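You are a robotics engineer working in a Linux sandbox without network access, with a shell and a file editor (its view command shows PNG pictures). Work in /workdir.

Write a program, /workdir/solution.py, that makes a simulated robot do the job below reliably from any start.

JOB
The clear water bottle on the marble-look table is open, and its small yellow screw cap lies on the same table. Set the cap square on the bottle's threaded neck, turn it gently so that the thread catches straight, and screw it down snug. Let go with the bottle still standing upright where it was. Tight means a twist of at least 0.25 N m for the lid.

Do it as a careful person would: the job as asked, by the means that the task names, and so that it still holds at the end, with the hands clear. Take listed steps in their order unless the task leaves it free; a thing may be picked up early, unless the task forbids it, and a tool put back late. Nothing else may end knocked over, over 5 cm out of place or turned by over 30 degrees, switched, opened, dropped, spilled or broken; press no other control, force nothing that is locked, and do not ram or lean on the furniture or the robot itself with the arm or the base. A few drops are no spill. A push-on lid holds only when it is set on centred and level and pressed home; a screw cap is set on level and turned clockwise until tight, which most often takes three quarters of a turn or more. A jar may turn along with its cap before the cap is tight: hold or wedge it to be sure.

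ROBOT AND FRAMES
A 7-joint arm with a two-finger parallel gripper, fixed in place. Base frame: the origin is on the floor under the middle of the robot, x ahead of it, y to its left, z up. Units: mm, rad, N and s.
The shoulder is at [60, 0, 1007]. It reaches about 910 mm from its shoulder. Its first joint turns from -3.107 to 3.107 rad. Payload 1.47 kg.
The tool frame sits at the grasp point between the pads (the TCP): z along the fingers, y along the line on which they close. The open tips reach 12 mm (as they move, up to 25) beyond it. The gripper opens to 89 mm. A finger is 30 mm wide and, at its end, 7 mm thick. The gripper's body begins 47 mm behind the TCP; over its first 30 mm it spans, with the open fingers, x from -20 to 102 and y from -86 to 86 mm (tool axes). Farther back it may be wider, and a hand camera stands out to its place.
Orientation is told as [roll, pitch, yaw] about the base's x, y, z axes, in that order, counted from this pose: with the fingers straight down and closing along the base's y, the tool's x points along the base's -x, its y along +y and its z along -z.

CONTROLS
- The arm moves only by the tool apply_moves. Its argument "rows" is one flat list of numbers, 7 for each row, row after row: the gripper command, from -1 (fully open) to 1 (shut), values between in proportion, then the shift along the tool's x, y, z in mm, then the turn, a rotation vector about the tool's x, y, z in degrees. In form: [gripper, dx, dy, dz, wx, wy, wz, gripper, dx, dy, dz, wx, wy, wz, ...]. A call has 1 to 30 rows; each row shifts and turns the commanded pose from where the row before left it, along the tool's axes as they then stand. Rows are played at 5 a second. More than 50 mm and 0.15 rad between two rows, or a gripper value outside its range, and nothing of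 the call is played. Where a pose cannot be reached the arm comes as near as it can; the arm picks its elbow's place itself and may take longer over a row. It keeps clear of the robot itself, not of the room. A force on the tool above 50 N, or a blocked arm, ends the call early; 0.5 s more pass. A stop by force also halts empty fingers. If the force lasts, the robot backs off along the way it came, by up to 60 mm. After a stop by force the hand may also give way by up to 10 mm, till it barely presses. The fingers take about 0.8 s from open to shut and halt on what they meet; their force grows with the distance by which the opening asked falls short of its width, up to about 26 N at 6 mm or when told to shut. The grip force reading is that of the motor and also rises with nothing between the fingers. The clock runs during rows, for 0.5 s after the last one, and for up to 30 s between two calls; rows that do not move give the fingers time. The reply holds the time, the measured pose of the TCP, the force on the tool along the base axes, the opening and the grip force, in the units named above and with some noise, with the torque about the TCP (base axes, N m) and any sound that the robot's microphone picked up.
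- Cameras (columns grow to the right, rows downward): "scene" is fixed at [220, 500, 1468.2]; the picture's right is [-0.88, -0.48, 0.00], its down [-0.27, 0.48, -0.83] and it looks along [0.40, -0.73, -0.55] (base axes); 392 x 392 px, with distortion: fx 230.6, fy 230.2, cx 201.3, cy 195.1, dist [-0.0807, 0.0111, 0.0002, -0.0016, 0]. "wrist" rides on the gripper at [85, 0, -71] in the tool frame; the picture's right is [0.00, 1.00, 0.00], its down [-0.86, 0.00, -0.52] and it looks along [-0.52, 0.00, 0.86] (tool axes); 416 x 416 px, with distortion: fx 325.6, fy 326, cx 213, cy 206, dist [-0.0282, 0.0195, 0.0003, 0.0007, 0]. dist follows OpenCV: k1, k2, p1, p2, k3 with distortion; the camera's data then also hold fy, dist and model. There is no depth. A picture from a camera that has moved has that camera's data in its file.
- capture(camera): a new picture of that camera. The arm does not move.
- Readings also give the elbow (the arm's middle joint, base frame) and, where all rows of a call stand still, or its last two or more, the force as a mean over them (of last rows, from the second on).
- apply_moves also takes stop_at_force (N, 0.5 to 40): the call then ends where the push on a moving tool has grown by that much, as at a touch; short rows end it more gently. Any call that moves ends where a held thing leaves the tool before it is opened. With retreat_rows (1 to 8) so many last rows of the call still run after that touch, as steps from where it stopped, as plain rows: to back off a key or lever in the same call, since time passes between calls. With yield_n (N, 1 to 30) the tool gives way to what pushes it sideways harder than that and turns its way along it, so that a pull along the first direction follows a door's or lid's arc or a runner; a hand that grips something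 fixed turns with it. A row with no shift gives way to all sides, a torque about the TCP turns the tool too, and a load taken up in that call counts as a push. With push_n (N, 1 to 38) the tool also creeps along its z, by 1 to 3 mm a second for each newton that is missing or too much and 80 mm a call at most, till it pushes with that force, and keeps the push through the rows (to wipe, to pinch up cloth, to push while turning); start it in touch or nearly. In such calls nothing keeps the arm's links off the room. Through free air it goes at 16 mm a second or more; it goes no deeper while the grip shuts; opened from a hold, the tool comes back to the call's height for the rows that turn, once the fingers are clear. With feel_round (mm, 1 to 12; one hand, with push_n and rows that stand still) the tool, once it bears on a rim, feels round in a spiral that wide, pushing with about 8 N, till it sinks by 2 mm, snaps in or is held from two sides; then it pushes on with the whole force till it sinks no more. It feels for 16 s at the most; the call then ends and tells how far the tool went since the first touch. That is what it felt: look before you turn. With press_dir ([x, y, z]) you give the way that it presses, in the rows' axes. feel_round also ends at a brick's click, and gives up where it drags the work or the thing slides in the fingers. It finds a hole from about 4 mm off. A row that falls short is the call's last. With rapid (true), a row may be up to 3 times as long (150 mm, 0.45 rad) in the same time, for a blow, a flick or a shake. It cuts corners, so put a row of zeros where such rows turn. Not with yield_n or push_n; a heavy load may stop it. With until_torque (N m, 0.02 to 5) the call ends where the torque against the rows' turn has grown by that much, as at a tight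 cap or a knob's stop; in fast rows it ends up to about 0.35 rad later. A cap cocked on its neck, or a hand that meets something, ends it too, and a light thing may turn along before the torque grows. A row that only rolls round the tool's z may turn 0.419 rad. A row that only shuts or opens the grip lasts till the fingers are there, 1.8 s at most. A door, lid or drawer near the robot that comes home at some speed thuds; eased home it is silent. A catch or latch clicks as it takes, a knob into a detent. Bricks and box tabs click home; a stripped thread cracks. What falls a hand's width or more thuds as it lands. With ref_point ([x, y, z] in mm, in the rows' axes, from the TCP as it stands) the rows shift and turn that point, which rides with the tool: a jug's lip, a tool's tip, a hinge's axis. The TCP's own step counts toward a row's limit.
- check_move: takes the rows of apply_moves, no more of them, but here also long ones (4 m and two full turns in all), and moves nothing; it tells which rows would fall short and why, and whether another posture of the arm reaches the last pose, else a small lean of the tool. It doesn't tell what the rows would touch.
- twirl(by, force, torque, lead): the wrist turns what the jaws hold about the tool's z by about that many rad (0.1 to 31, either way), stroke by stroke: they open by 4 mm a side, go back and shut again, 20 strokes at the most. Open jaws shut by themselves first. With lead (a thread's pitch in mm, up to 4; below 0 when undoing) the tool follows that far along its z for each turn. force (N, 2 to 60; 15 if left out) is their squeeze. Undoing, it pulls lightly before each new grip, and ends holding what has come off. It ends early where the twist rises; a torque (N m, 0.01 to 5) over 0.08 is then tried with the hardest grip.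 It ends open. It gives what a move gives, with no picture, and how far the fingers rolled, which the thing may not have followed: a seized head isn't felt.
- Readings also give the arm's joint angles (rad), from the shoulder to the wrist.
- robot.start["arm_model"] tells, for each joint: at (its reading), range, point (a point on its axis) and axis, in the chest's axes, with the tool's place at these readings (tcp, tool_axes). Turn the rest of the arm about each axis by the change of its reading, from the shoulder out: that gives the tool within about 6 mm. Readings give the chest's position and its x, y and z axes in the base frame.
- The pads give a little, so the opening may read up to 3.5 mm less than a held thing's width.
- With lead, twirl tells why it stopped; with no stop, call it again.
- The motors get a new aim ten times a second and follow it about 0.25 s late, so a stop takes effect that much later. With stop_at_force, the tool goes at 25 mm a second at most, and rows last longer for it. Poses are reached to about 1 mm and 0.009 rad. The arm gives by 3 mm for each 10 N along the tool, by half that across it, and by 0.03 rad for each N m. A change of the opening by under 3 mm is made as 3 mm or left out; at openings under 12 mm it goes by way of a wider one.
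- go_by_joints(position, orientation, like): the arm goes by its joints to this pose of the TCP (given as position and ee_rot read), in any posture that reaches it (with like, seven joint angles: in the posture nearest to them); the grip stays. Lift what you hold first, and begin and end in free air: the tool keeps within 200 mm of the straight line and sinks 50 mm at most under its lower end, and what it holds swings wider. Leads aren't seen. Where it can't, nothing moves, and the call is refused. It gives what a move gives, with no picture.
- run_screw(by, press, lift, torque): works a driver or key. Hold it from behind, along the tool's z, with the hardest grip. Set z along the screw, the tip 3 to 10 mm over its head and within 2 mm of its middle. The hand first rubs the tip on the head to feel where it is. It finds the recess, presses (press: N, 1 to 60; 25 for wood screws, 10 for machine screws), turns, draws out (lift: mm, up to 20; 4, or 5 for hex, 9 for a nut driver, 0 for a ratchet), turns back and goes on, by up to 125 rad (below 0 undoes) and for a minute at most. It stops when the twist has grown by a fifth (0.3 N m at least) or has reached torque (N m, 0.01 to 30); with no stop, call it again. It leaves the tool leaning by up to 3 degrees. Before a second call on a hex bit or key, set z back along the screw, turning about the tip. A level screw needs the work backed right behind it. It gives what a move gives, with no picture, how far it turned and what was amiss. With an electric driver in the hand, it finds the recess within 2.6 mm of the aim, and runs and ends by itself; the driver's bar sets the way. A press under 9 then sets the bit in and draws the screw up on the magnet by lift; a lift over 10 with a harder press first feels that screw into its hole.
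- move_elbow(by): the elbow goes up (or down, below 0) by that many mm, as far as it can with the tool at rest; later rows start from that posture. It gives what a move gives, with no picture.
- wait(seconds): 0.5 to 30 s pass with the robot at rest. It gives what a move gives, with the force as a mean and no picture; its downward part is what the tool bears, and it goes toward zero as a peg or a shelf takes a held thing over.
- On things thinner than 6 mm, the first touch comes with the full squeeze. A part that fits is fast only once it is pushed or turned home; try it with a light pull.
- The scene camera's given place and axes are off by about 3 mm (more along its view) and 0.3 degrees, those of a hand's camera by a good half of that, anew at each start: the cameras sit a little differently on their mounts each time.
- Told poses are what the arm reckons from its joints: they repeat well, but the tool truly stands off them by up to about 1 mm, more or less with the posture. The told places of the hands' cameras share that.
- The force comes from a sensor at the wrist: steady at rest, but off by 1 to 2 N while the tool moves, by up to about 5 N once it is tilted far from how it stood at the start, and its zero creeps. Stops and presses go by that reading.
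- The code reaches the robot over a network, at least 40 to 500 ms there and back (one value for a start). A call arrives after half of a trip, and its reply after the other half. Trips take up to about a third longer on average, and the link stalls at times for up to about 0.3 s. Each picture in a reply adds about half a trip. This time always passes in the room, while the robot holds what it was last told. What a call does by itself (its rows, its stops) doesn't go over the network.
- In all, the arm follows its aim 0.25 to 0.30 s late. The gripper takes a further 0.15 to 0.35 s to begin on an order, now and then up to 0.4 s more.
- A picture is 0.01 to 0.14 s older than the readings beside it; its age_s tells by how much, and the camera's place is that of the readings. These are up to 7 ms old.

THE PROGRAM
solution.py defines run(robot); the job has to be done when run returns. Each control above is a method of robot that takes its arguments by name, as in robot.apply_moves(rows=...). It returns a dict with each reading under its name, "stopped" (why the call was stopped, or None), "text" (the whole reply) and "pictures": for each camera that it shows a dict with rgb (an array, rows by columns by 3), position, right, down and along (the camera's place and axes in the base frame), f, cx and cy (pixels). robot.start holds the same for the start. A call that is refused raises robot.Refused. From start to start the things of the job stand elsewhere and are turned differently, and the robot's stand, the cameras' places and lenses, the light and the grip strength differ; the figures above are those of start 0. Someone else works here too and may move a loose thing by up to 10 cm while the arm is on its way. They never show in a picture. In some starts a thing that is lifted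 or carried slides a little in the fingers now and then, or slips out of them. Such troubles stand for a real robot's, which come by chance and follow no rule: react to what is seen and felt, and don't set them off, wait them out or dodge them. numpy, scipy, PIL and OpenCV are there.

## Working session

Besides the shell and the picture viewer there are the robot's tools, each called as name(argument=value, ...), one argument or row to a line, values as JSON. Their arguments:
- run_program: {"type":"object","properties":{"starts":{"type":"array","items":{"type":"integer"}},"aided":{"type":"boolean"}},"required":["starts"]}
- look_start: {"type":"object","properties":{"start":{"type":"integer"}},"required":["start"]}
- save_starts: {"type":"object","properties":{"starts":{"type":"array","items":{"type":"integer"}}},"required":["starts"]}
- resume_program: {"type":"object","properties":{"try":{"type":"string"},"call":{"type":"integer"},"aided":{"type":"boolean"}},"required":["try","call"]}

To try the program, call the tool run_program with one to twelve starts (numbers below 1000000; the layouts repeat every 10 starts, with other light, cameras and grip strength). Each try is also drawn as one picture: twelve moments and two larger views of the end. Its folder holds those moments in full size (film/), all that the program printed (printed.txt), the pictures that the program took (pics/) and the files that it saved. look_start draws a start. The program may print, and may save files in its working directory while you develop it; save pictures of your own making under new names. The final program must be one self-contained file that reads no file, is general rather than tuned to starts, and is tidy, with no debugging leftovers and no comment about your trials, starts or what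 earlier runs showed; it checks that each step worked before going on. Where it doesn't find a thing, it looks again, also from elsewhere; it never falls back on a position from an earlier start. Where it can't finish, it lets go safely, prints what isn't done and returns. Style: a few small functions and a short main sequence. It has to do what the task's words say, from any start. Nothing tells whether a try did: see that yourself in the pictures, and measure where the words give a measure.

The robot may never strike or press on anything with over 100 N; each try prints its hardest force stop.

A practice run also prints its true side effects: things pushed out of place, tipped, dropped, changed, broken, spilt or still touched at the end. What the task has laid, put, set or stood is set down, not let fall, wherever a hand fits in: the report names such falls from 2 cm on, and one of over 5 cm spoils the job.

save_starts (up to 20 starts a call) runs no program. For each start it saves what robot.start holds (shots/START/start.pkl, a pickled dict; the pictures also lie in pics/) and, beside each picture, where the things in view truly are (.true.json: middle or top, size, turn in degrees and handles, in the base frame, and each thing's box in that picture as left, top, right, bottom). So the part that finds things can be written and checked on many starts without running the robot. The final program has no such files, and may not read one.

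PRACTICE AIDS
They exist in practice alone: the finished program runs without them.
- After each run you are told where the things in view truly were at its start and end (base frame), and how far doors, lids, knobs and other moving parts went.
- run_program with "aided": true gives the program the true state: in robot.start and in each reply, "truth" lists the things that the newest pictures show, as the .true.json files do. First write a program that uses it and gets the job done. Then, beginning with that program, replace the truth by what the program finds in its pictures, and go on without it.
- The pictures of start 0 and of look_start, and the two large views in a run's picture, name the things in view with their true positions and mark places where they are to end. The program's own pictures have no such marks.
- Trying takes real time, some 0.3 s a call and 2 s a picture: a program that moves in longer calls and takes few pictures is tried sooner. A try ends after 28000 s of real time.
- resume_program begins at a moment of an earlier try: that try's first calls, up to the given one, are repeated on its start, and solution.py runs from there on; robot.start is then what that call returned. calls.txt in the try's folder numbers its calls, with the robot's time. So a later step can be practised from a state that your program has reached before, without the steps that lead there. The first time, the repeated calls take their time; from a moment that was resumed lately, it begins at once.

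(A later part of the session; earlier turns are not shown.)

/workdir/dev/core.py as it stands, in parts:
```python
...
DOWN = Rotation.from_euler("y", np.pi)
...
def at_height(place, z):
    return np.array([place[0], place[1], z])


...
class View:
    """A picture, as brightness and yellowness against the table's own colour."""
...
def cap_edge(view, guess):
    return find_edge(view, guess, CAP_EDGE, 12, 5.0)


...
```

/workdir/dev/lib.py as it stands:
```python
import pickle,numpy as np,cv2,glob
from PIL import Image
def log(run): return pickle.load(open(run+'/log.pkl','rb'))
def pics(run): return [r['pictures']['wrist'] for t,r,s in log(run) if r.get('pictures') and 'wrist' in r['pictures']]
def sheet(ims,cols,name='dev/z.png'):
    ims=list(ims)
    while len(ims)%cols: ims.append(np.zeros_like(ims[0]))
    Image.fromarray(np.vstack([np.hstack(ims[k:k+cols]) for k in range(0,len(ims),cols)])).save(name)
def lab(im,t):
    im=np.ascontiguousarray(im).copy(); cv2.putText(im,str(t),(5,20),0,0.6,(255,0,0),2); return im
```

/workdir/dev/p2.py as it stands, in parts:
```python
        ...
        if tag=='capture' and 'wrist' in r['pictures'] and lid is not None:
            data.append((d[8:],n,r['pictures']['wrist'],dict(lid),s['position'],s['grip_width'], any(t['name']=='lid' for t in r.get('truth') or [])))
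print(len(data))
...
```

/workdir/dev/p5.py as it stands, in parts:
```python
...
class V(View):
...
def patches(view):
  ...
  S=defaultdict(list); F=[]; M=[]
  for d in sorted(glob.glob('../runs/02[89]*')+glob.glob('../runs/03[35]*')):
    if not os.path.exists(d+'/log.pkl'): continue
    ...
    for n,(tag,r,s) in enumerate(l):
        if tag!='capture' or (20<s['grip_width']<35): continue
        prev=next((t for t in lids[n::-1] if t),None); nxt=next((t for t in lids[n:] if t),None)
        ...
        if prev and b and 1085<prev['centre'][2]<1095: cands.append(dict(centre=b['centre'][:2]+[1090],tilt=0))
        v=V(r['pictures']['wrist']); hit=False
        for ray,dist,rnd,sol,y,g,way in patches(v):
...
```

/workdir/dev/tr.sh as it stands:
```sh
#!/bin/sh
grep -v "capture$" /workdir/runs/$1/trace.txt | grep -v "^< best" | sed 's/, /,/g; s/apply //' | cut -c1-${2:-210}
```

View /workdir/dev/z.png

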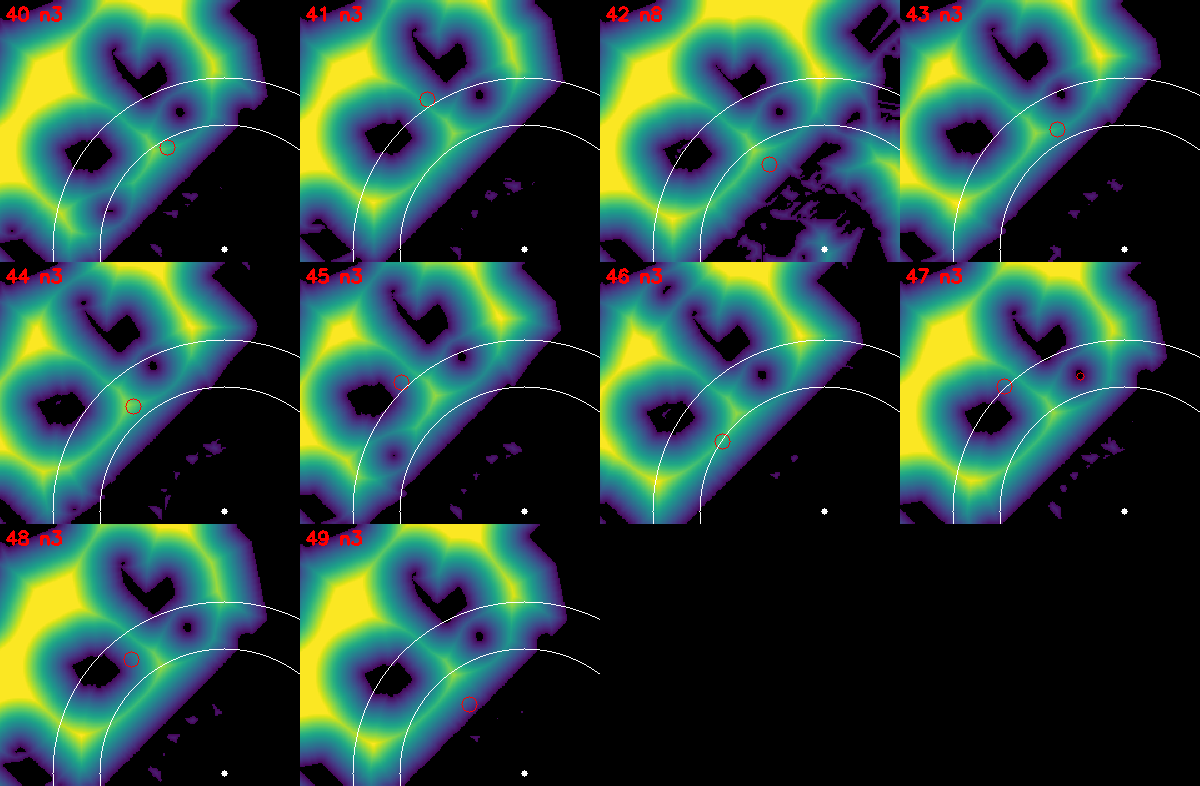

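```bash
cd /workdir/dev; cat > p8.py <<'EOF'
from lib import *
from p5 import *
import re
from collections import defaultdict
D=defaultdict(list)
for d in sorted(glob.glob('../runs/03[35]*')):
    l=log(d)
    caps=[(n,r,s) for n,(tag,r,s) in enumerate(l) if tag=='capture' and s['position'][2]<1010 and s['grip_width']>50 and s['grip_width']<60][:3]
    if len(caps)<3: continue
    est=[]
    for n,r,s in caps:
        v=V(r['pictures']['wrist']); e=None
        for ray,dist,rnd,sol,y,g,way in patches(v):
            L=(886.8-v.eye[2])/ray[2]
            if 0.85<dist/L<1.3 and sol>0.93 and g<0.07: e=v.eye+L*ray; inf=(dist/L,rnd,sol,y,g)
        est.append(e)
    edge=cap_edge(View(caps[2][1]['pictures']['wrist']),at_height(est[1],880.3))
    ax=Rotation.from_euler('xyz',caps[2][2]['ee_rot'])*DOWN
    row=[None if e is None else ax.inv().apply(e-edge)[:2].round(1) for e in est]
    print(d[8:],row,np.round(inf,2))
EOF
python p8.py; cat v6.py
```

```text
033_start25 [array([-1.7, -0.1]), array([-0.5,  0.1]), array([0., 0.])] [ 1.08  0.97  0.99  0.28 -0.01]
033_start29 [array([-1.1,  0.1]), array([-0.3, -0.2]), array([ 0.1, -0. ])] [1.09 0.95 0.99 0.26 0.  ]
033_start31 [array([-1.6, -0.5]), array([-0.5,  0. ]), array([-0.1,  0. ])] [ 1.08  0.96  0.99  0.25 -0.  ]
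033_start32 [array([-0.8, -0.2]), array([-0.5, -0.1]), array([-0.4, -0. ])] [ 1.06  0.98  0.99  0.3  -0.  ]
033_start34 [array([-0.8, -1. ]), array([-0.6, -0.3]), array([-1.2, -0.2])] [ 1.04  0.96  0.98  0.26 -0.  ]
033_start35 [array([-1.1,  0.1]), array([-0.4,  0. ]), array([-0.2,  0. ])] [1.09 0.96 0.98 0.27 0.  ]
033_start36 [array([0.3, 0.1]), array([0.1, 0.1]), array([-1. , -0.1])] [ 1.04  0.97  0.99  0.28 -0.  ]
033_start37 [array([-0.7,  0.1]), array([-0. ,  0.3]), array([-1.,  0.])] [ 1.07  0.96  0.98  0.25 -0.  ]
033_start38 [array([-1.2, -0.1]), array([-0.7,  0.1]), array([-0.8, -0. ])] [ 1.06  0.95  0.98  0.26 -0.  ]
033_start39 [array([-1.2, -0.3]), array([-0.6,  0.3]), array([-0.4, -0. ])] [ 1.06  0.96  0.99  0.28 -0.  ]
033_start4 [array([-1.1, -0.1]), array([-0.5,  0.1]), array([-0.5, -0.1])] [1.06 0.96 0.98 0.26 0.  ]
035_start40 [array([-0.4,  0.1]), array([-0.2,  0.2]), array([-0.7, -0.1])] [ 1.05  0.97  0.99  0.28 -0.  ]
035_start41 [array([-1.8, -0.5]), array([-0.8,  0.1]), array([0., 0.])] [ 1.1   0.96  0.98  0.26 -0.01]
035_start42 [array([-0.4,  0.2]), array([-0.2, -0.1]), array([-0.3, -0.1])] [ 1.08  0.97  0.98  0.29 -0.  ]
035_start43 [array([-0.8, -0.1]), array([-0.3,  0.1]), array([-0.4, -0.1])] [ 1.07  0.96  0.98  0.28 -0.  ]
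035_start44 [array([-0.4, -0.5]), array([-0.1, -0.2]), array([-0.8, -0. ])] [ 1.05  0.98  0.99  0.27 -0.01]
035_start45 [array([ 0.2, -0.3]), array([ 0.3, -0.1]), array([-0.9, -0. ])] [ 1.04  0.98  0.99  0.3  -0.01]
035_start46 [array([-1.6, -0.4]), array([-0.5, -0.1]), array([ 0.1, -0.1])] [ 1.08  0.97  0.99  0.3  -0.  ]
035_start47 [array([-1.2, -0.8]), array([-0.6, -0.5]), array([ 0.1, -0.2])] [ 1.08  0.97  0.99  0.28 -0.  ]
035_start48 [array([-0.5, -0.5]), array([-0.3, -0.3]), array([-0.9, -0.1])] [ 1.05  0.95  0.98  0.25 -0.  ]
035_start49 [array([-0.3, -0.6]), array([-0.2, -0.4]), array([-0.6, -0.1])] [1.05 0.97 0.99 0.29 0.  ]
035_start51 [array([-0.6, -0.2]), array([-0.4,  0.2]), array([-0.8, -0. ])] [ 1.05  0.96  0.98  0.28 -0.01]
import pickle,glob,sys,os,time
sys.path.insert(0,'dev')
from core import *
import core
def ring_score(view,table):
    guess=at_height(view.eye+450*view.axes[2],table+RING_HEIGHT)
    points = grid(guess + 2 * UP, 360, 2.0)
    ways = level(np.linspace(0, 2 * np.pi, 16, endpoint=False))
    inner, band, outer = (np.array([view.sample(view.yellow, points + radius * way) for way in ways]) for radius in (8, 14.5, 21))
    ground = np.maximum(inner, outer)
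    scores = np.clip(band - ground, -0.04, 0.08).mean(0) - 0.3 * np.median(ground, 0).clip(0)
    return best(points, scores)
B={0:(469,229),1:(662,392),2:(401,223),3:(542,268),4:(481,366),5:(575,494),6:(339,410),7:(559,482),8:(515,374),9:(337,221)}
for d in sorted(glob.glob('runs/018_*'))+['runs/032_start9']+sorted(glob.glob('runs/029_*')):
    if not os.path.exists(d+'/log.pkl'): continue
    l=pickle.load(open(d+'/log.pkl','rb'))
    views=[View(r['pictures']['wrist']) for i,(n,r,_) in enumerate(l) if n=='capture' and l[i-1][0]=='go_by_joints']
    if '029' in d: views=views[:3]
    k=int(d.split('start')[1])%10
    tabs=[(i,j,find_table([views[i],views[j]])) for i,j in combinations(range(min(5,len(views))),2)]
    print(d[5:],' '.join('%d%d:%.0f'%(i,j,t-880) for i,j,t in tabs if t is not None),end=' | ')
    t=find_table(views)
    out=[]
    for v in views:
        p,s=ring_score(v,t); e=np.hypot(p[0]-B[k][0],p[1]-B[k][1])
        out.append('%.0f%s'%(s*1000,'' if e<15 else 'x'))
    print(' '.join(out))
```

```bash
cd /workdir; dev/tr.sh 036_start43 190 | head -60; dev/tr.sh 035_start44 190 | sed -n '/> run_down/,/< tighten/p'
```

```text
  1 4  t 124.4 [541.5,268.2,1123.9] [-0.001,-0.009,-2.232] j7 -0.342 F [-0.6,0.3,0.3] T [-0.05,-0.08,0.0] w 21.1 0.0 
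        truth [('water',[541.0,268.0,986.0],165.0,0),('lid',[541.0,268.0,1090.0],-90.0,0)]
  2 3  t 125.6 [541.3,268.5,1128.5] [-0.002,0.002,-2.232] j7 -0.344 F [-0.1,-0.4,0.3] T [0.06,-0.02,0.0] w 21.1 0.1 
  3 4  t 127.3 [541.3,268.5,1128.4] [-0.002,0.002,-2.232] j7 -0.344 F [-0.5,-0.5,0.3] T [0.07,-0.07,0.0] w 0.0 21.2 
  4 4  t 128.7 [541.3,268.5,1128.4] [-0.002,0.002,-2.232] j7 -0.344 F [-0.3,-0.4,0.2] T [0.06,-0.05,-0.01] w 0.0 21.4 
  6 6 {'push_n': 5} t 130.8 [541.6,268.3,1120.9] [0.002,0.007,-2.232] j7 -0.346 F [-0.3,-0.1,5.0] T [-0.03,-0.01,0.0] w 0.0 22.4 
  7 6 {'push_n': 5} t 132.6 [541.6,268.3,1120.9] [0.0,0.007,-2.232] j7 -0.346 F [-0.1,-0.3,5.1] T [0.03,0.02,-0.01] w 0.0 22.0 
  8 4 {'push_n': 20} t 133.9 [541.3,268.4,1120.6] [0.01,0.01,-2.234] j7 -0.342 F [-1.1,-0.9,18.9] T [-0.1,0.08,0.01] w 0.0 21.8 
  9 4 {'push_n': 38} t 135.3 [541.3,268.3,1120.4] [0.008,0.012,-2.234] j7 -0.344 F [-1.4,-0.6,36.5] T [-0.18,0.08,0.02] w 0.0 21.9 
  10 4 {'push_n': 38} t 136.7 [541.5,268.3,1120.4] [0.003,0.009,-2.234] j7 -0.342 F [0.3,-1.4,38.1] T [-0.09,0.01,0.05] w 0.0 22.1 
  11 4 {'push_n': 38} t 138.1 [541.6,268.4,1120.3] [-0.004,0.002,-2.234] j7 -0.344 F [0.2,0.2,38.0] T [0.03,-0.04,0.02] w 0.0 21.5 
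  12 8 {'push_n': 38} t 140.2 [541.2,268.0,1120.2] [-0.002,0.004,-2.477] j7 -0.106 F [0.9,-0.6,37.7] T [-0.05,-0.06,0.21] w 0.0 22.1 
        truth [('water',[541.0,268.0,986.0],164.0,0),('lid',[541.0,268.0,1090.0],-104.0,0)]
  13 4 {'push_n': 38} t 141.6 [541.2,268.0,1120.2] [-0.004,0.004,-2.477] j7 -0.106 F [0.1,0.1,38.1] T [-0.03,-0.05,0.16] w 0.0 22.2 
  14 4 {'push_n': 38} t 143.0 [541.3,268.1,1120.2] [0.001,0.0,-2.478] j7 -0.103 F [-0.4,0.2,38.1] T [0.0,-0.09,0.21] w 0.0 22.2 
        truth [('water',[541.0,268.0,986.0],163.0,0),('lid',[541.0,268.0,1090.0],-104.0,0)]
  15 8 {'push_n': 38} t 145.2 [541.2,269.2,1120.6] [0.002,-0.004,-2.725] j7 0.14 F [-1.3,0.4,37.5] T [0.02,-0.09,0.27] w 0.0 22.3 
        truth [('water',[541.0,269.0,986.0],157.0,0),('lid',[541.0,269.0,1090.0],-113.0,0)]
  16 4 {'push_n': 38} t 146.8 [541.1,269.2,1120.6] [0.002,0.0,-2.726] j7 0.141 F [1.9,1.2,38.4] T [0.04,-0.05,0.23] w 0.0 22.3 
  17 4 {'push_n': 38} t 148.1 [541.2,269.2,1120.6] [0.0,-0.003,-2.727] j7 0.141 F [-1.9,-0.3,38.5] T [0.05,-0.04,0.19] w 0.0 22.0 
  18 8 {'push_n': 38} t 150.3 [541.9,268.7,1120.3] [-0.002,0.002,-2.974] j7 0.382 F [0.0,0.2,36.7] T [-0.01,-0.1,0.31] w 0.0 22.4 
        truth [('water',[542.0,269.0,986.0],147.0,0),('lid',[542.0,269.0,1090.0],-124.0,0)]
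  19 4 {'push_n': 38} t 151.7 [541.9,268.7,1120.3] [-0.003,0.002,-2.976] j7 0.382 F [-0.2,0.0,37.5] T [0.04,-0.05,0.28] w 0.0 22.1 
  20 4 {'push_n': 38} t 153.1 [541.9,268.9,1120.3] [0.002,0.0,-2.976] j7 0.386 F [-0.3,0.0,38.6] T [-0.01,-0.04,0.25] w 0.0 22.1 
  21 8 {'push_n': 38} t 155.3 [542.1,268.7,1120.3] [0.004,0.0,3.061] j7 0.625 F [-0.6,-0.3,37.6] T [0.09,-0.09,0.32] w 0.0 22.0 
        truth [('water',[542.0,268.0,986.0],137.0,0),('lid',[542.0,268.0,1090.0],-134.0,0)]
  22 4 {'push_n': 38} t 156.6 [542.1,268.5,1120.3] [-0.004,0.0,3.06] j7 0.625 F [0.8,-0.5,37.5] T [0.07,-0.14,0.27] w 0.0 21.4 
  23 4 {'push_n': 38} t 158.0 [542.2,268.6,1120.3] [0.003,0.0,3.058] j7 0.628 F [-0.7,0.0,37.6] T [0.08,-0.08,0.24] w 0.0 21.9 
  24 8 {'push_n': 38} t 160.2 [542.1,268.2,1120.3] [0.002,0.0,2.815] j7 0.866 F [-0.5,0.1,37.2] T [-0.03,-0.06,0.3] w 0.0 21.4 
        truth [('water',[542.0,268.0,986.0],127.0,0),('lid',[542.0,268.0,1090.0],-144.0,0)]
  25 4 {'push_n': 38} t 161.6 [542.1,268.2,1120.2] [0.0,0.002,2.812] j7 0.867 F [1.4,-0.3,38.7] T [0.03,-0.04,0.26] w 0.0 22.3 
        truth [('water',[542.0,268.0,986.0],127.0,0),('lid',[542.0,268.0,1090.0],-145.0,0)]
  26 4 {'push_n': 38} t 163.0 [542.2,268.2,1120.2] [0.002,-0.004,2.812] j7 0.867 F [-0.7,0.1,38.4] T [-0.03,-0.11,0.23] w 0.0 21.7 
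  27 8 {'push_n': 38} t 165.1 [542.4,267.8,1120.2] [0.003,-0.001,2.562] j7 1.11 F [1.0,-0.2,37.8] T [-0.02,-0.12,0.28] w 0.0 21.4 
        truth [('water',[542.0,267.0,986.0],117.0,0),('lid',[542.0,267.0,1090.0],-155.0,0)]
  28 4 {'push_n': 38} t 166.5 [542.3,267.8,1120.2] [-0.002,0.0,2.562] j7 1.11 F [-0.7,0.0,38.3] T [0.04,-0.05,0.24] w 0.0 22.5 
  29 4 {'push_n': 38} t 167.9 [542.3,267.8,1120.2] [-0.002,0.0,2.56] j7 1.112 F [-0.7,0.1,37.9] T [0.03,-0.06,0.22] w 0.0 21.9 
  30 8 {'push_n': 38} t 170.1 [542.4,267.6,1120.2] [-0.004,0.0,2.309] j7 1.356 F [0.8,0.0,38.3] T [0.07,-0.12,0.27] w 0.0 21.9 
        truth [('water',[542.0,267.0,986.0],104.0,0),('lid',[542.0,267.0,1090.0],-168.0,0)]
  31 4 {'push_n': 38} t 171.5 [542.6,267.7,1120.2] [0.005,0.0,2.309] j7 1.36 F [-0.2,0.9,37.1] T [0.06,-0.06,0.25] w 0.0 22.1 
  32 4 {'push_n': 38} t 172.9 [542.6,267.8,1120.2] [0.007,0.0,2.308] j7 1.361 F [-0.5,-0.9,37.4] T [0.01,-0.06,0.26] w 0.0 22.1 
  33 8 {'push_n': 38} t 175.0 [542.4,268.0,1120.2] [0.0,0.0,2.054] j7 1.607 F [0.5,0.2,38.3] T [0.02,-0.12,0.3] w 0.0 22.3 
        truth [('water',[541.0,267.0,986.0],93.0,0),('lid',[541.0,267.0,1090.0],-180.0,0)]
  34 4 {'push_n': 15} t 176.4 [543.1,268.4,1120.5] [0.025,0.0,2.051] j7 1.613 F [0.2,1.3,16.1] T [0.04,-0.16,0.02] w 0.0 21.9 
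        truth [('water',[541.0,267.0,986.0],92.0,0),('lid',[541.0,267.0,1090.0],-180.0,0)]
  35 4 {'push_n': 5} t 177.9 [542.9,268.2,1120.7] [0.014,-0.002,2.051] j7 1.611 F [-1.1,-0.3,5.4] T [0.02,-0.12,0.01] w 0.0 21.9 
  36 4 {'push_n': 1} t 179.3 [542.8,268.2,1120.9] [0.011,-0.002,2.051] j7 1.611 F [-0.1,0.2,1.2] T [0.02,-0.1,0.0] w 0.0 21.6 
        truth [('water',[541.0,267.0,987.0],92.0,0),('lid',[541.0,267.0,1090.0],-180.0,0)]
  37 5  t 180.8 [542.7,268.3,1130.7] [-0.002,0.002,2.051] j7 1.613 F [-0.6,-0.3,0.4] T [0.04,-0.1,-0.01] w 0.0 20.9 
        truth [('water',[541.0,267.0,986.0],92.0,0),('lid',[541.0,267.0,1090.0],-180.0,0)]
> run_down (.,.)
> feel_top (.,.,2.7)
  37 4  t 72.5 [481.1,365.9,1113.6] [-0.004,0.002,0.276] j7 -2.56 F [-0.2,0.4,-0.1] T [-0.05,-0.03,0.0] w 44.4 0.0 
        truth [('water',[480.0,365.0,986.0],-135.0,0),('lid',[480.0,365.0,1093.0],168.0,0)]
  38 6  t 74.4 [481.3,366.2,1134.4] [-0.004,0.002,0.276] j7 -2.559 F [-0.2,0.1,-0.1] T [-0.01,-0.03,0.0] w 44.4 0.1 
  39 2  t 75.4 [481.2,366.4,1136.4] [0.007,-0.005,0.276] j7 -2.56 F [-0.3,0.5,0.0] T [-0.07,-0.05,-0.01] w 44.4 0.1 
  40 2  t 76.5 [481.3,366.6,1136.6] [-0.004,0.002,0.276] j7 -2.557 F [-0.2,0.4,-0.4] T [-0.05,-0.04,0.0] w 44.4 0.0 
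  41 4  t 78.6 [481.4,366.5,1136.5] [-0.004,0.002,0.276] j7 -2.557 F [-0.3,0.4,-0.3] T [-0.05,-0.06,0.0] w 21.3 0.1 
  42 6 {'push_n': 5} t 80.5 [481.6,366.2,1124.7] [-0.004,0.0,0.276] j7 -2.559 F [0.1,0.9,2.3] T [-0.05,-0.03,-0.01] w 21.3 0.2 
  43 6 {'push_n': 5} t 82.3 [481.6,366.2,1124.6] [-0.002,-0.002,0.276] j7 -2.559 F [0.1,0.5,4.6] T [-0.06,-0.03,0.0] w 21.3 0.1 
< feel_top  = 7.1
> regrip (.,.,7.1)
  44 4  t 83.8 [481.7,366.5,1126.5] [-0.004,0.002,0.276] j7 -2.559 F [-0.2,0.4,-0.2] T [-0.06,-0.03,0.0] w 21.3 0.1 
  45 3  t 85.0 [481.8,366.3,1130.8] [0.005,0.003,0.276] j7 -2.562 F [-0.2,0.3,-0.3] T [-0.05,-0.02,-0.01] w 21.3 0.1 
  46 4  t 87.1 [481.8,366.3,1130.8] [0.005,0.003,0.276] j7 -2.562 F [-0.2,0.3,-0.4] T [-0.05,-0.03,0.0] w 44.4 0.1 
  47 2  t 88.2 [480.5,366.7,1130.7] [-0.003,0.002,0.276] j7 -2.557 F [-0.2,0.2,-0.2] T [-0.03,-0.04,-0.01] w 44.4 0.0 
  48 8 {'stop_at_force': 5} t 90.4 [482.1,365.8,1112.6] [0.007,-0.002,0.276] j7 -2.567 F [-0.3,0.3,-0.3] T [-0.05,-0.04,0.0] w 44.4 0.1 
  49 4  t 92.3 [482.1,365.8,1112.6] [0.007,-0.003,0.276] j7 -2.567 F [-0.4,0.4,-0.2] T [-0.05,-0.06,0.0] w 38.5 0.1 
  50 4  t 94.4 [482.1,365.7,1112.7] [0.005,-0.003,0.276] j7 -2.566 F [-0.2,0.1,-0.2] T [-0.05,-0.04,-0.01] w 30.8 27.8 
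< regrip  = None
  51 4 {'push_n': 6} t 95.8 [482.1,365.9,1112.6] [0.0,-0.002,0.276] j7 -2.562 F [-0.5,-0.2,6.4] T [-0.01,-0.01,-0.03] w 30.8 28.2 
        truth [('water',[480.0,365.0,987.0],-135.0,0),('lid',[480.0,365.0,1093.0],169.0,0)]
  52 6 {'push_n': 6,'until_torque': 0.07} t 98.9 [481.7,366.2,1112.3] [-0.002,-0.005,-0.522] j7 -1.789 F [-0.5,-0.9,6.6] T [-0.09,0.03,0.02] w 30.8 27.9 
        truth [('water',[479.0,366.0,987.0],-137.0,0),('lid',[480.0,367.0,1093.0],123.0,0)]
  53 4 {'push_n': 14} t 100.4 [481.0,364.7,1112.3] [0.007,-0.003,-0.524] j7 -1.792 F [-0.8,-2.4,13.9] T [-0.25,0.09,-0.02] w 30.8 28.0 
        truth [('water',[479.0,366.0,987.0],-137.0,0),('lid',[479.0,366.0,1093.0],123.0,0)]
  54 24 {'push_n': 14,'until_torque': 0.07} t 109.4 [480.9,366.4,1110.1] [-0.014,-0.002,2.067] j7 1.815 F [-0.2,0.6,0.2] T [-0.07,-0.08,0.01] w 30.8 27.9 stopped in row 24: the torque grew b
        truth [('water',[482.0,366.0,987.0],-147.0,1),('lid',[482.0,364.0,1091.0],-88.0,1)]
  55 4 {'push_n': 1} t 110.8 [481.7,366.9,1110.1] [-0.005,-0.002,2.067] j7 1.813 F [0.3,0.9,1.8] T [0.03,-0.14,0.0] w 30.8 27.7 
        truth [('water',[482.0,366.0,987.0],-147.0,1),('lid',[483.0,365.0,1091.0],-88.0,1)]
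> feel_top (.,.,0.4)
  56 4  t 112.9 [481.6,366.8,1109.0] [-0.002,0.0,2.067] j7 1.813 F [-0.1,0.3,-0.1] T [-0.04,-0.02,-0.01] w 44.4 0.1 
        truth [('water',[482.0,367.0,986.0],-147.0,0),('lid',[482.0,367.0,1090.0],-88.0,0)]
  57 7  t 115.0 [481.1,366.6,1136.4] [-0.002,0.0,2.067] j7 1.815 F [-0.2,0.2,-0.3] T [-0.03,-0.02,-0.01] w 44.4 0.0 
  58 21  t 119.8 [481.0,366.9,1136.2] [0.002,0.0,-2.028] j7 -0.318 F [-0.2,0.3,-0.3] T [-0.04,-0.03,0.0] w 44.4 0.0 
  59 4  t 121.7 [481.0,366.9,1136.2] [0.002,0.0,-2.028] j7 -0.318 F [-0.3,0.2,-0.3] T [-0.02,-0.05,-0.01] w 21.3 0.1 
  60 6 {'push_n': 5} t 123.6 [481.2,366.7,1122.4] [0.002,0.0,-2.028] j7 -0.319 F [-0.1,0.3,-0.2] T [-0.03,-0.02,0.0] w 21.3 0.0 
  61 6 {'push_n': 5} t 125.5 [480.9,366.6,1121.8] [0.003,0.003,-2.028] j7 -0.319 F [-0.4,0.0,5.2] T [-0.02,-0.03,-0.01] w 21.3 0.2 
< feel_top  = 9.9
< run_down  = None
> tighten (.)
  62 4 {'push_n': 20} t 127.0 [480.6,366.5,1121.4] [0.007,0.014,-2.028] j7 -0.321 F [-1.8,-1.4,19.8] T [-0.11,0.03,0.01] w 22.0 1.6 
        truth [('water',[482.0,367.0,987.0],-147.0,0),('lid',[482.0,367.0,1090.0],-88.0,0)]
  63 4 {'push_n': 38} t 129.2 [480.3,366.7,1120.1] [0.005,0.019,-2.028] j7 -0.323 F [-0.8,-0.4,35.3] T [-0.15,0.02,0.0] w 28.7 8.5 
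        truth [('water',[482.0,367.0,986.0],-147.0,0),('lid',[482.0,367.0,1090.0],-88.0,0)]
  64 4 {'push_n': 38} t 130.7 [480.6,367.1,1121.4] [0.003,0.007,-2.028] j7 -0.319 F [1.2,1.0,38.7] T [-0.02,-0.07,0.01] w 19.9 6.1 
  65 4 {'push_n': 38} t 132.2 [480.8,367.3,1121.4] [0.002,-0.002,-2.028] j7 -0.316 F [-0.7,-0.9,38.8] T [-0.05,-0.05,0.0] w 19.9 6.4 
        truth [('water',[482.0,367.0,986.0],-147.0,0),('lid',[482.0,368.0,1090.0],-88.0,0)]
  66 8 {'push_n': 38} t 134.4 [480.6,367.6,1121.3] [-0.002,0.0,-2.267] j7 -0.084 F [0.4,0.3,37.8] T [-0.06,-0.17,0.27] w 19.9 6.1 
        truth [('water',[482.0,367.0,986.0],-148.0,0),('lid',[482.0,367.0,1090.0],-102.0,0)]
  67 4 {'push_n': 15} t 135.9 [480.9,367.9,1121.6] [-0.004,-0.024,-2.274] j7 -0.075 F [1.0,1.5,15.1] T [0.09,-0.17,0.04] w 19.6 4.1 
  68 4 {'push_n': 5} t 137.4 [481.0,367.5,1121.8] [-0.002,-0.016,-2.274] j7 -0.077 F [-0.4,-0.1,5.6] T [-0.02,-0.07,-0.02] w 18.5 1.7 
  69 4 {'push_n': 1} t 138.8 [480.9,367.4,1121.8] [0.002,-0.007,-2.274] j7 -0.077 F [-0.6,0.2,2.3] T [-0.05,0.01,-0.01] w 17.8 0.9 
        truth [('water',[482.0,367.0,987.0],-148.0,0),('lid',[482.0,367.0,1090.0],-102.0,0)]
< tighten  = None
```

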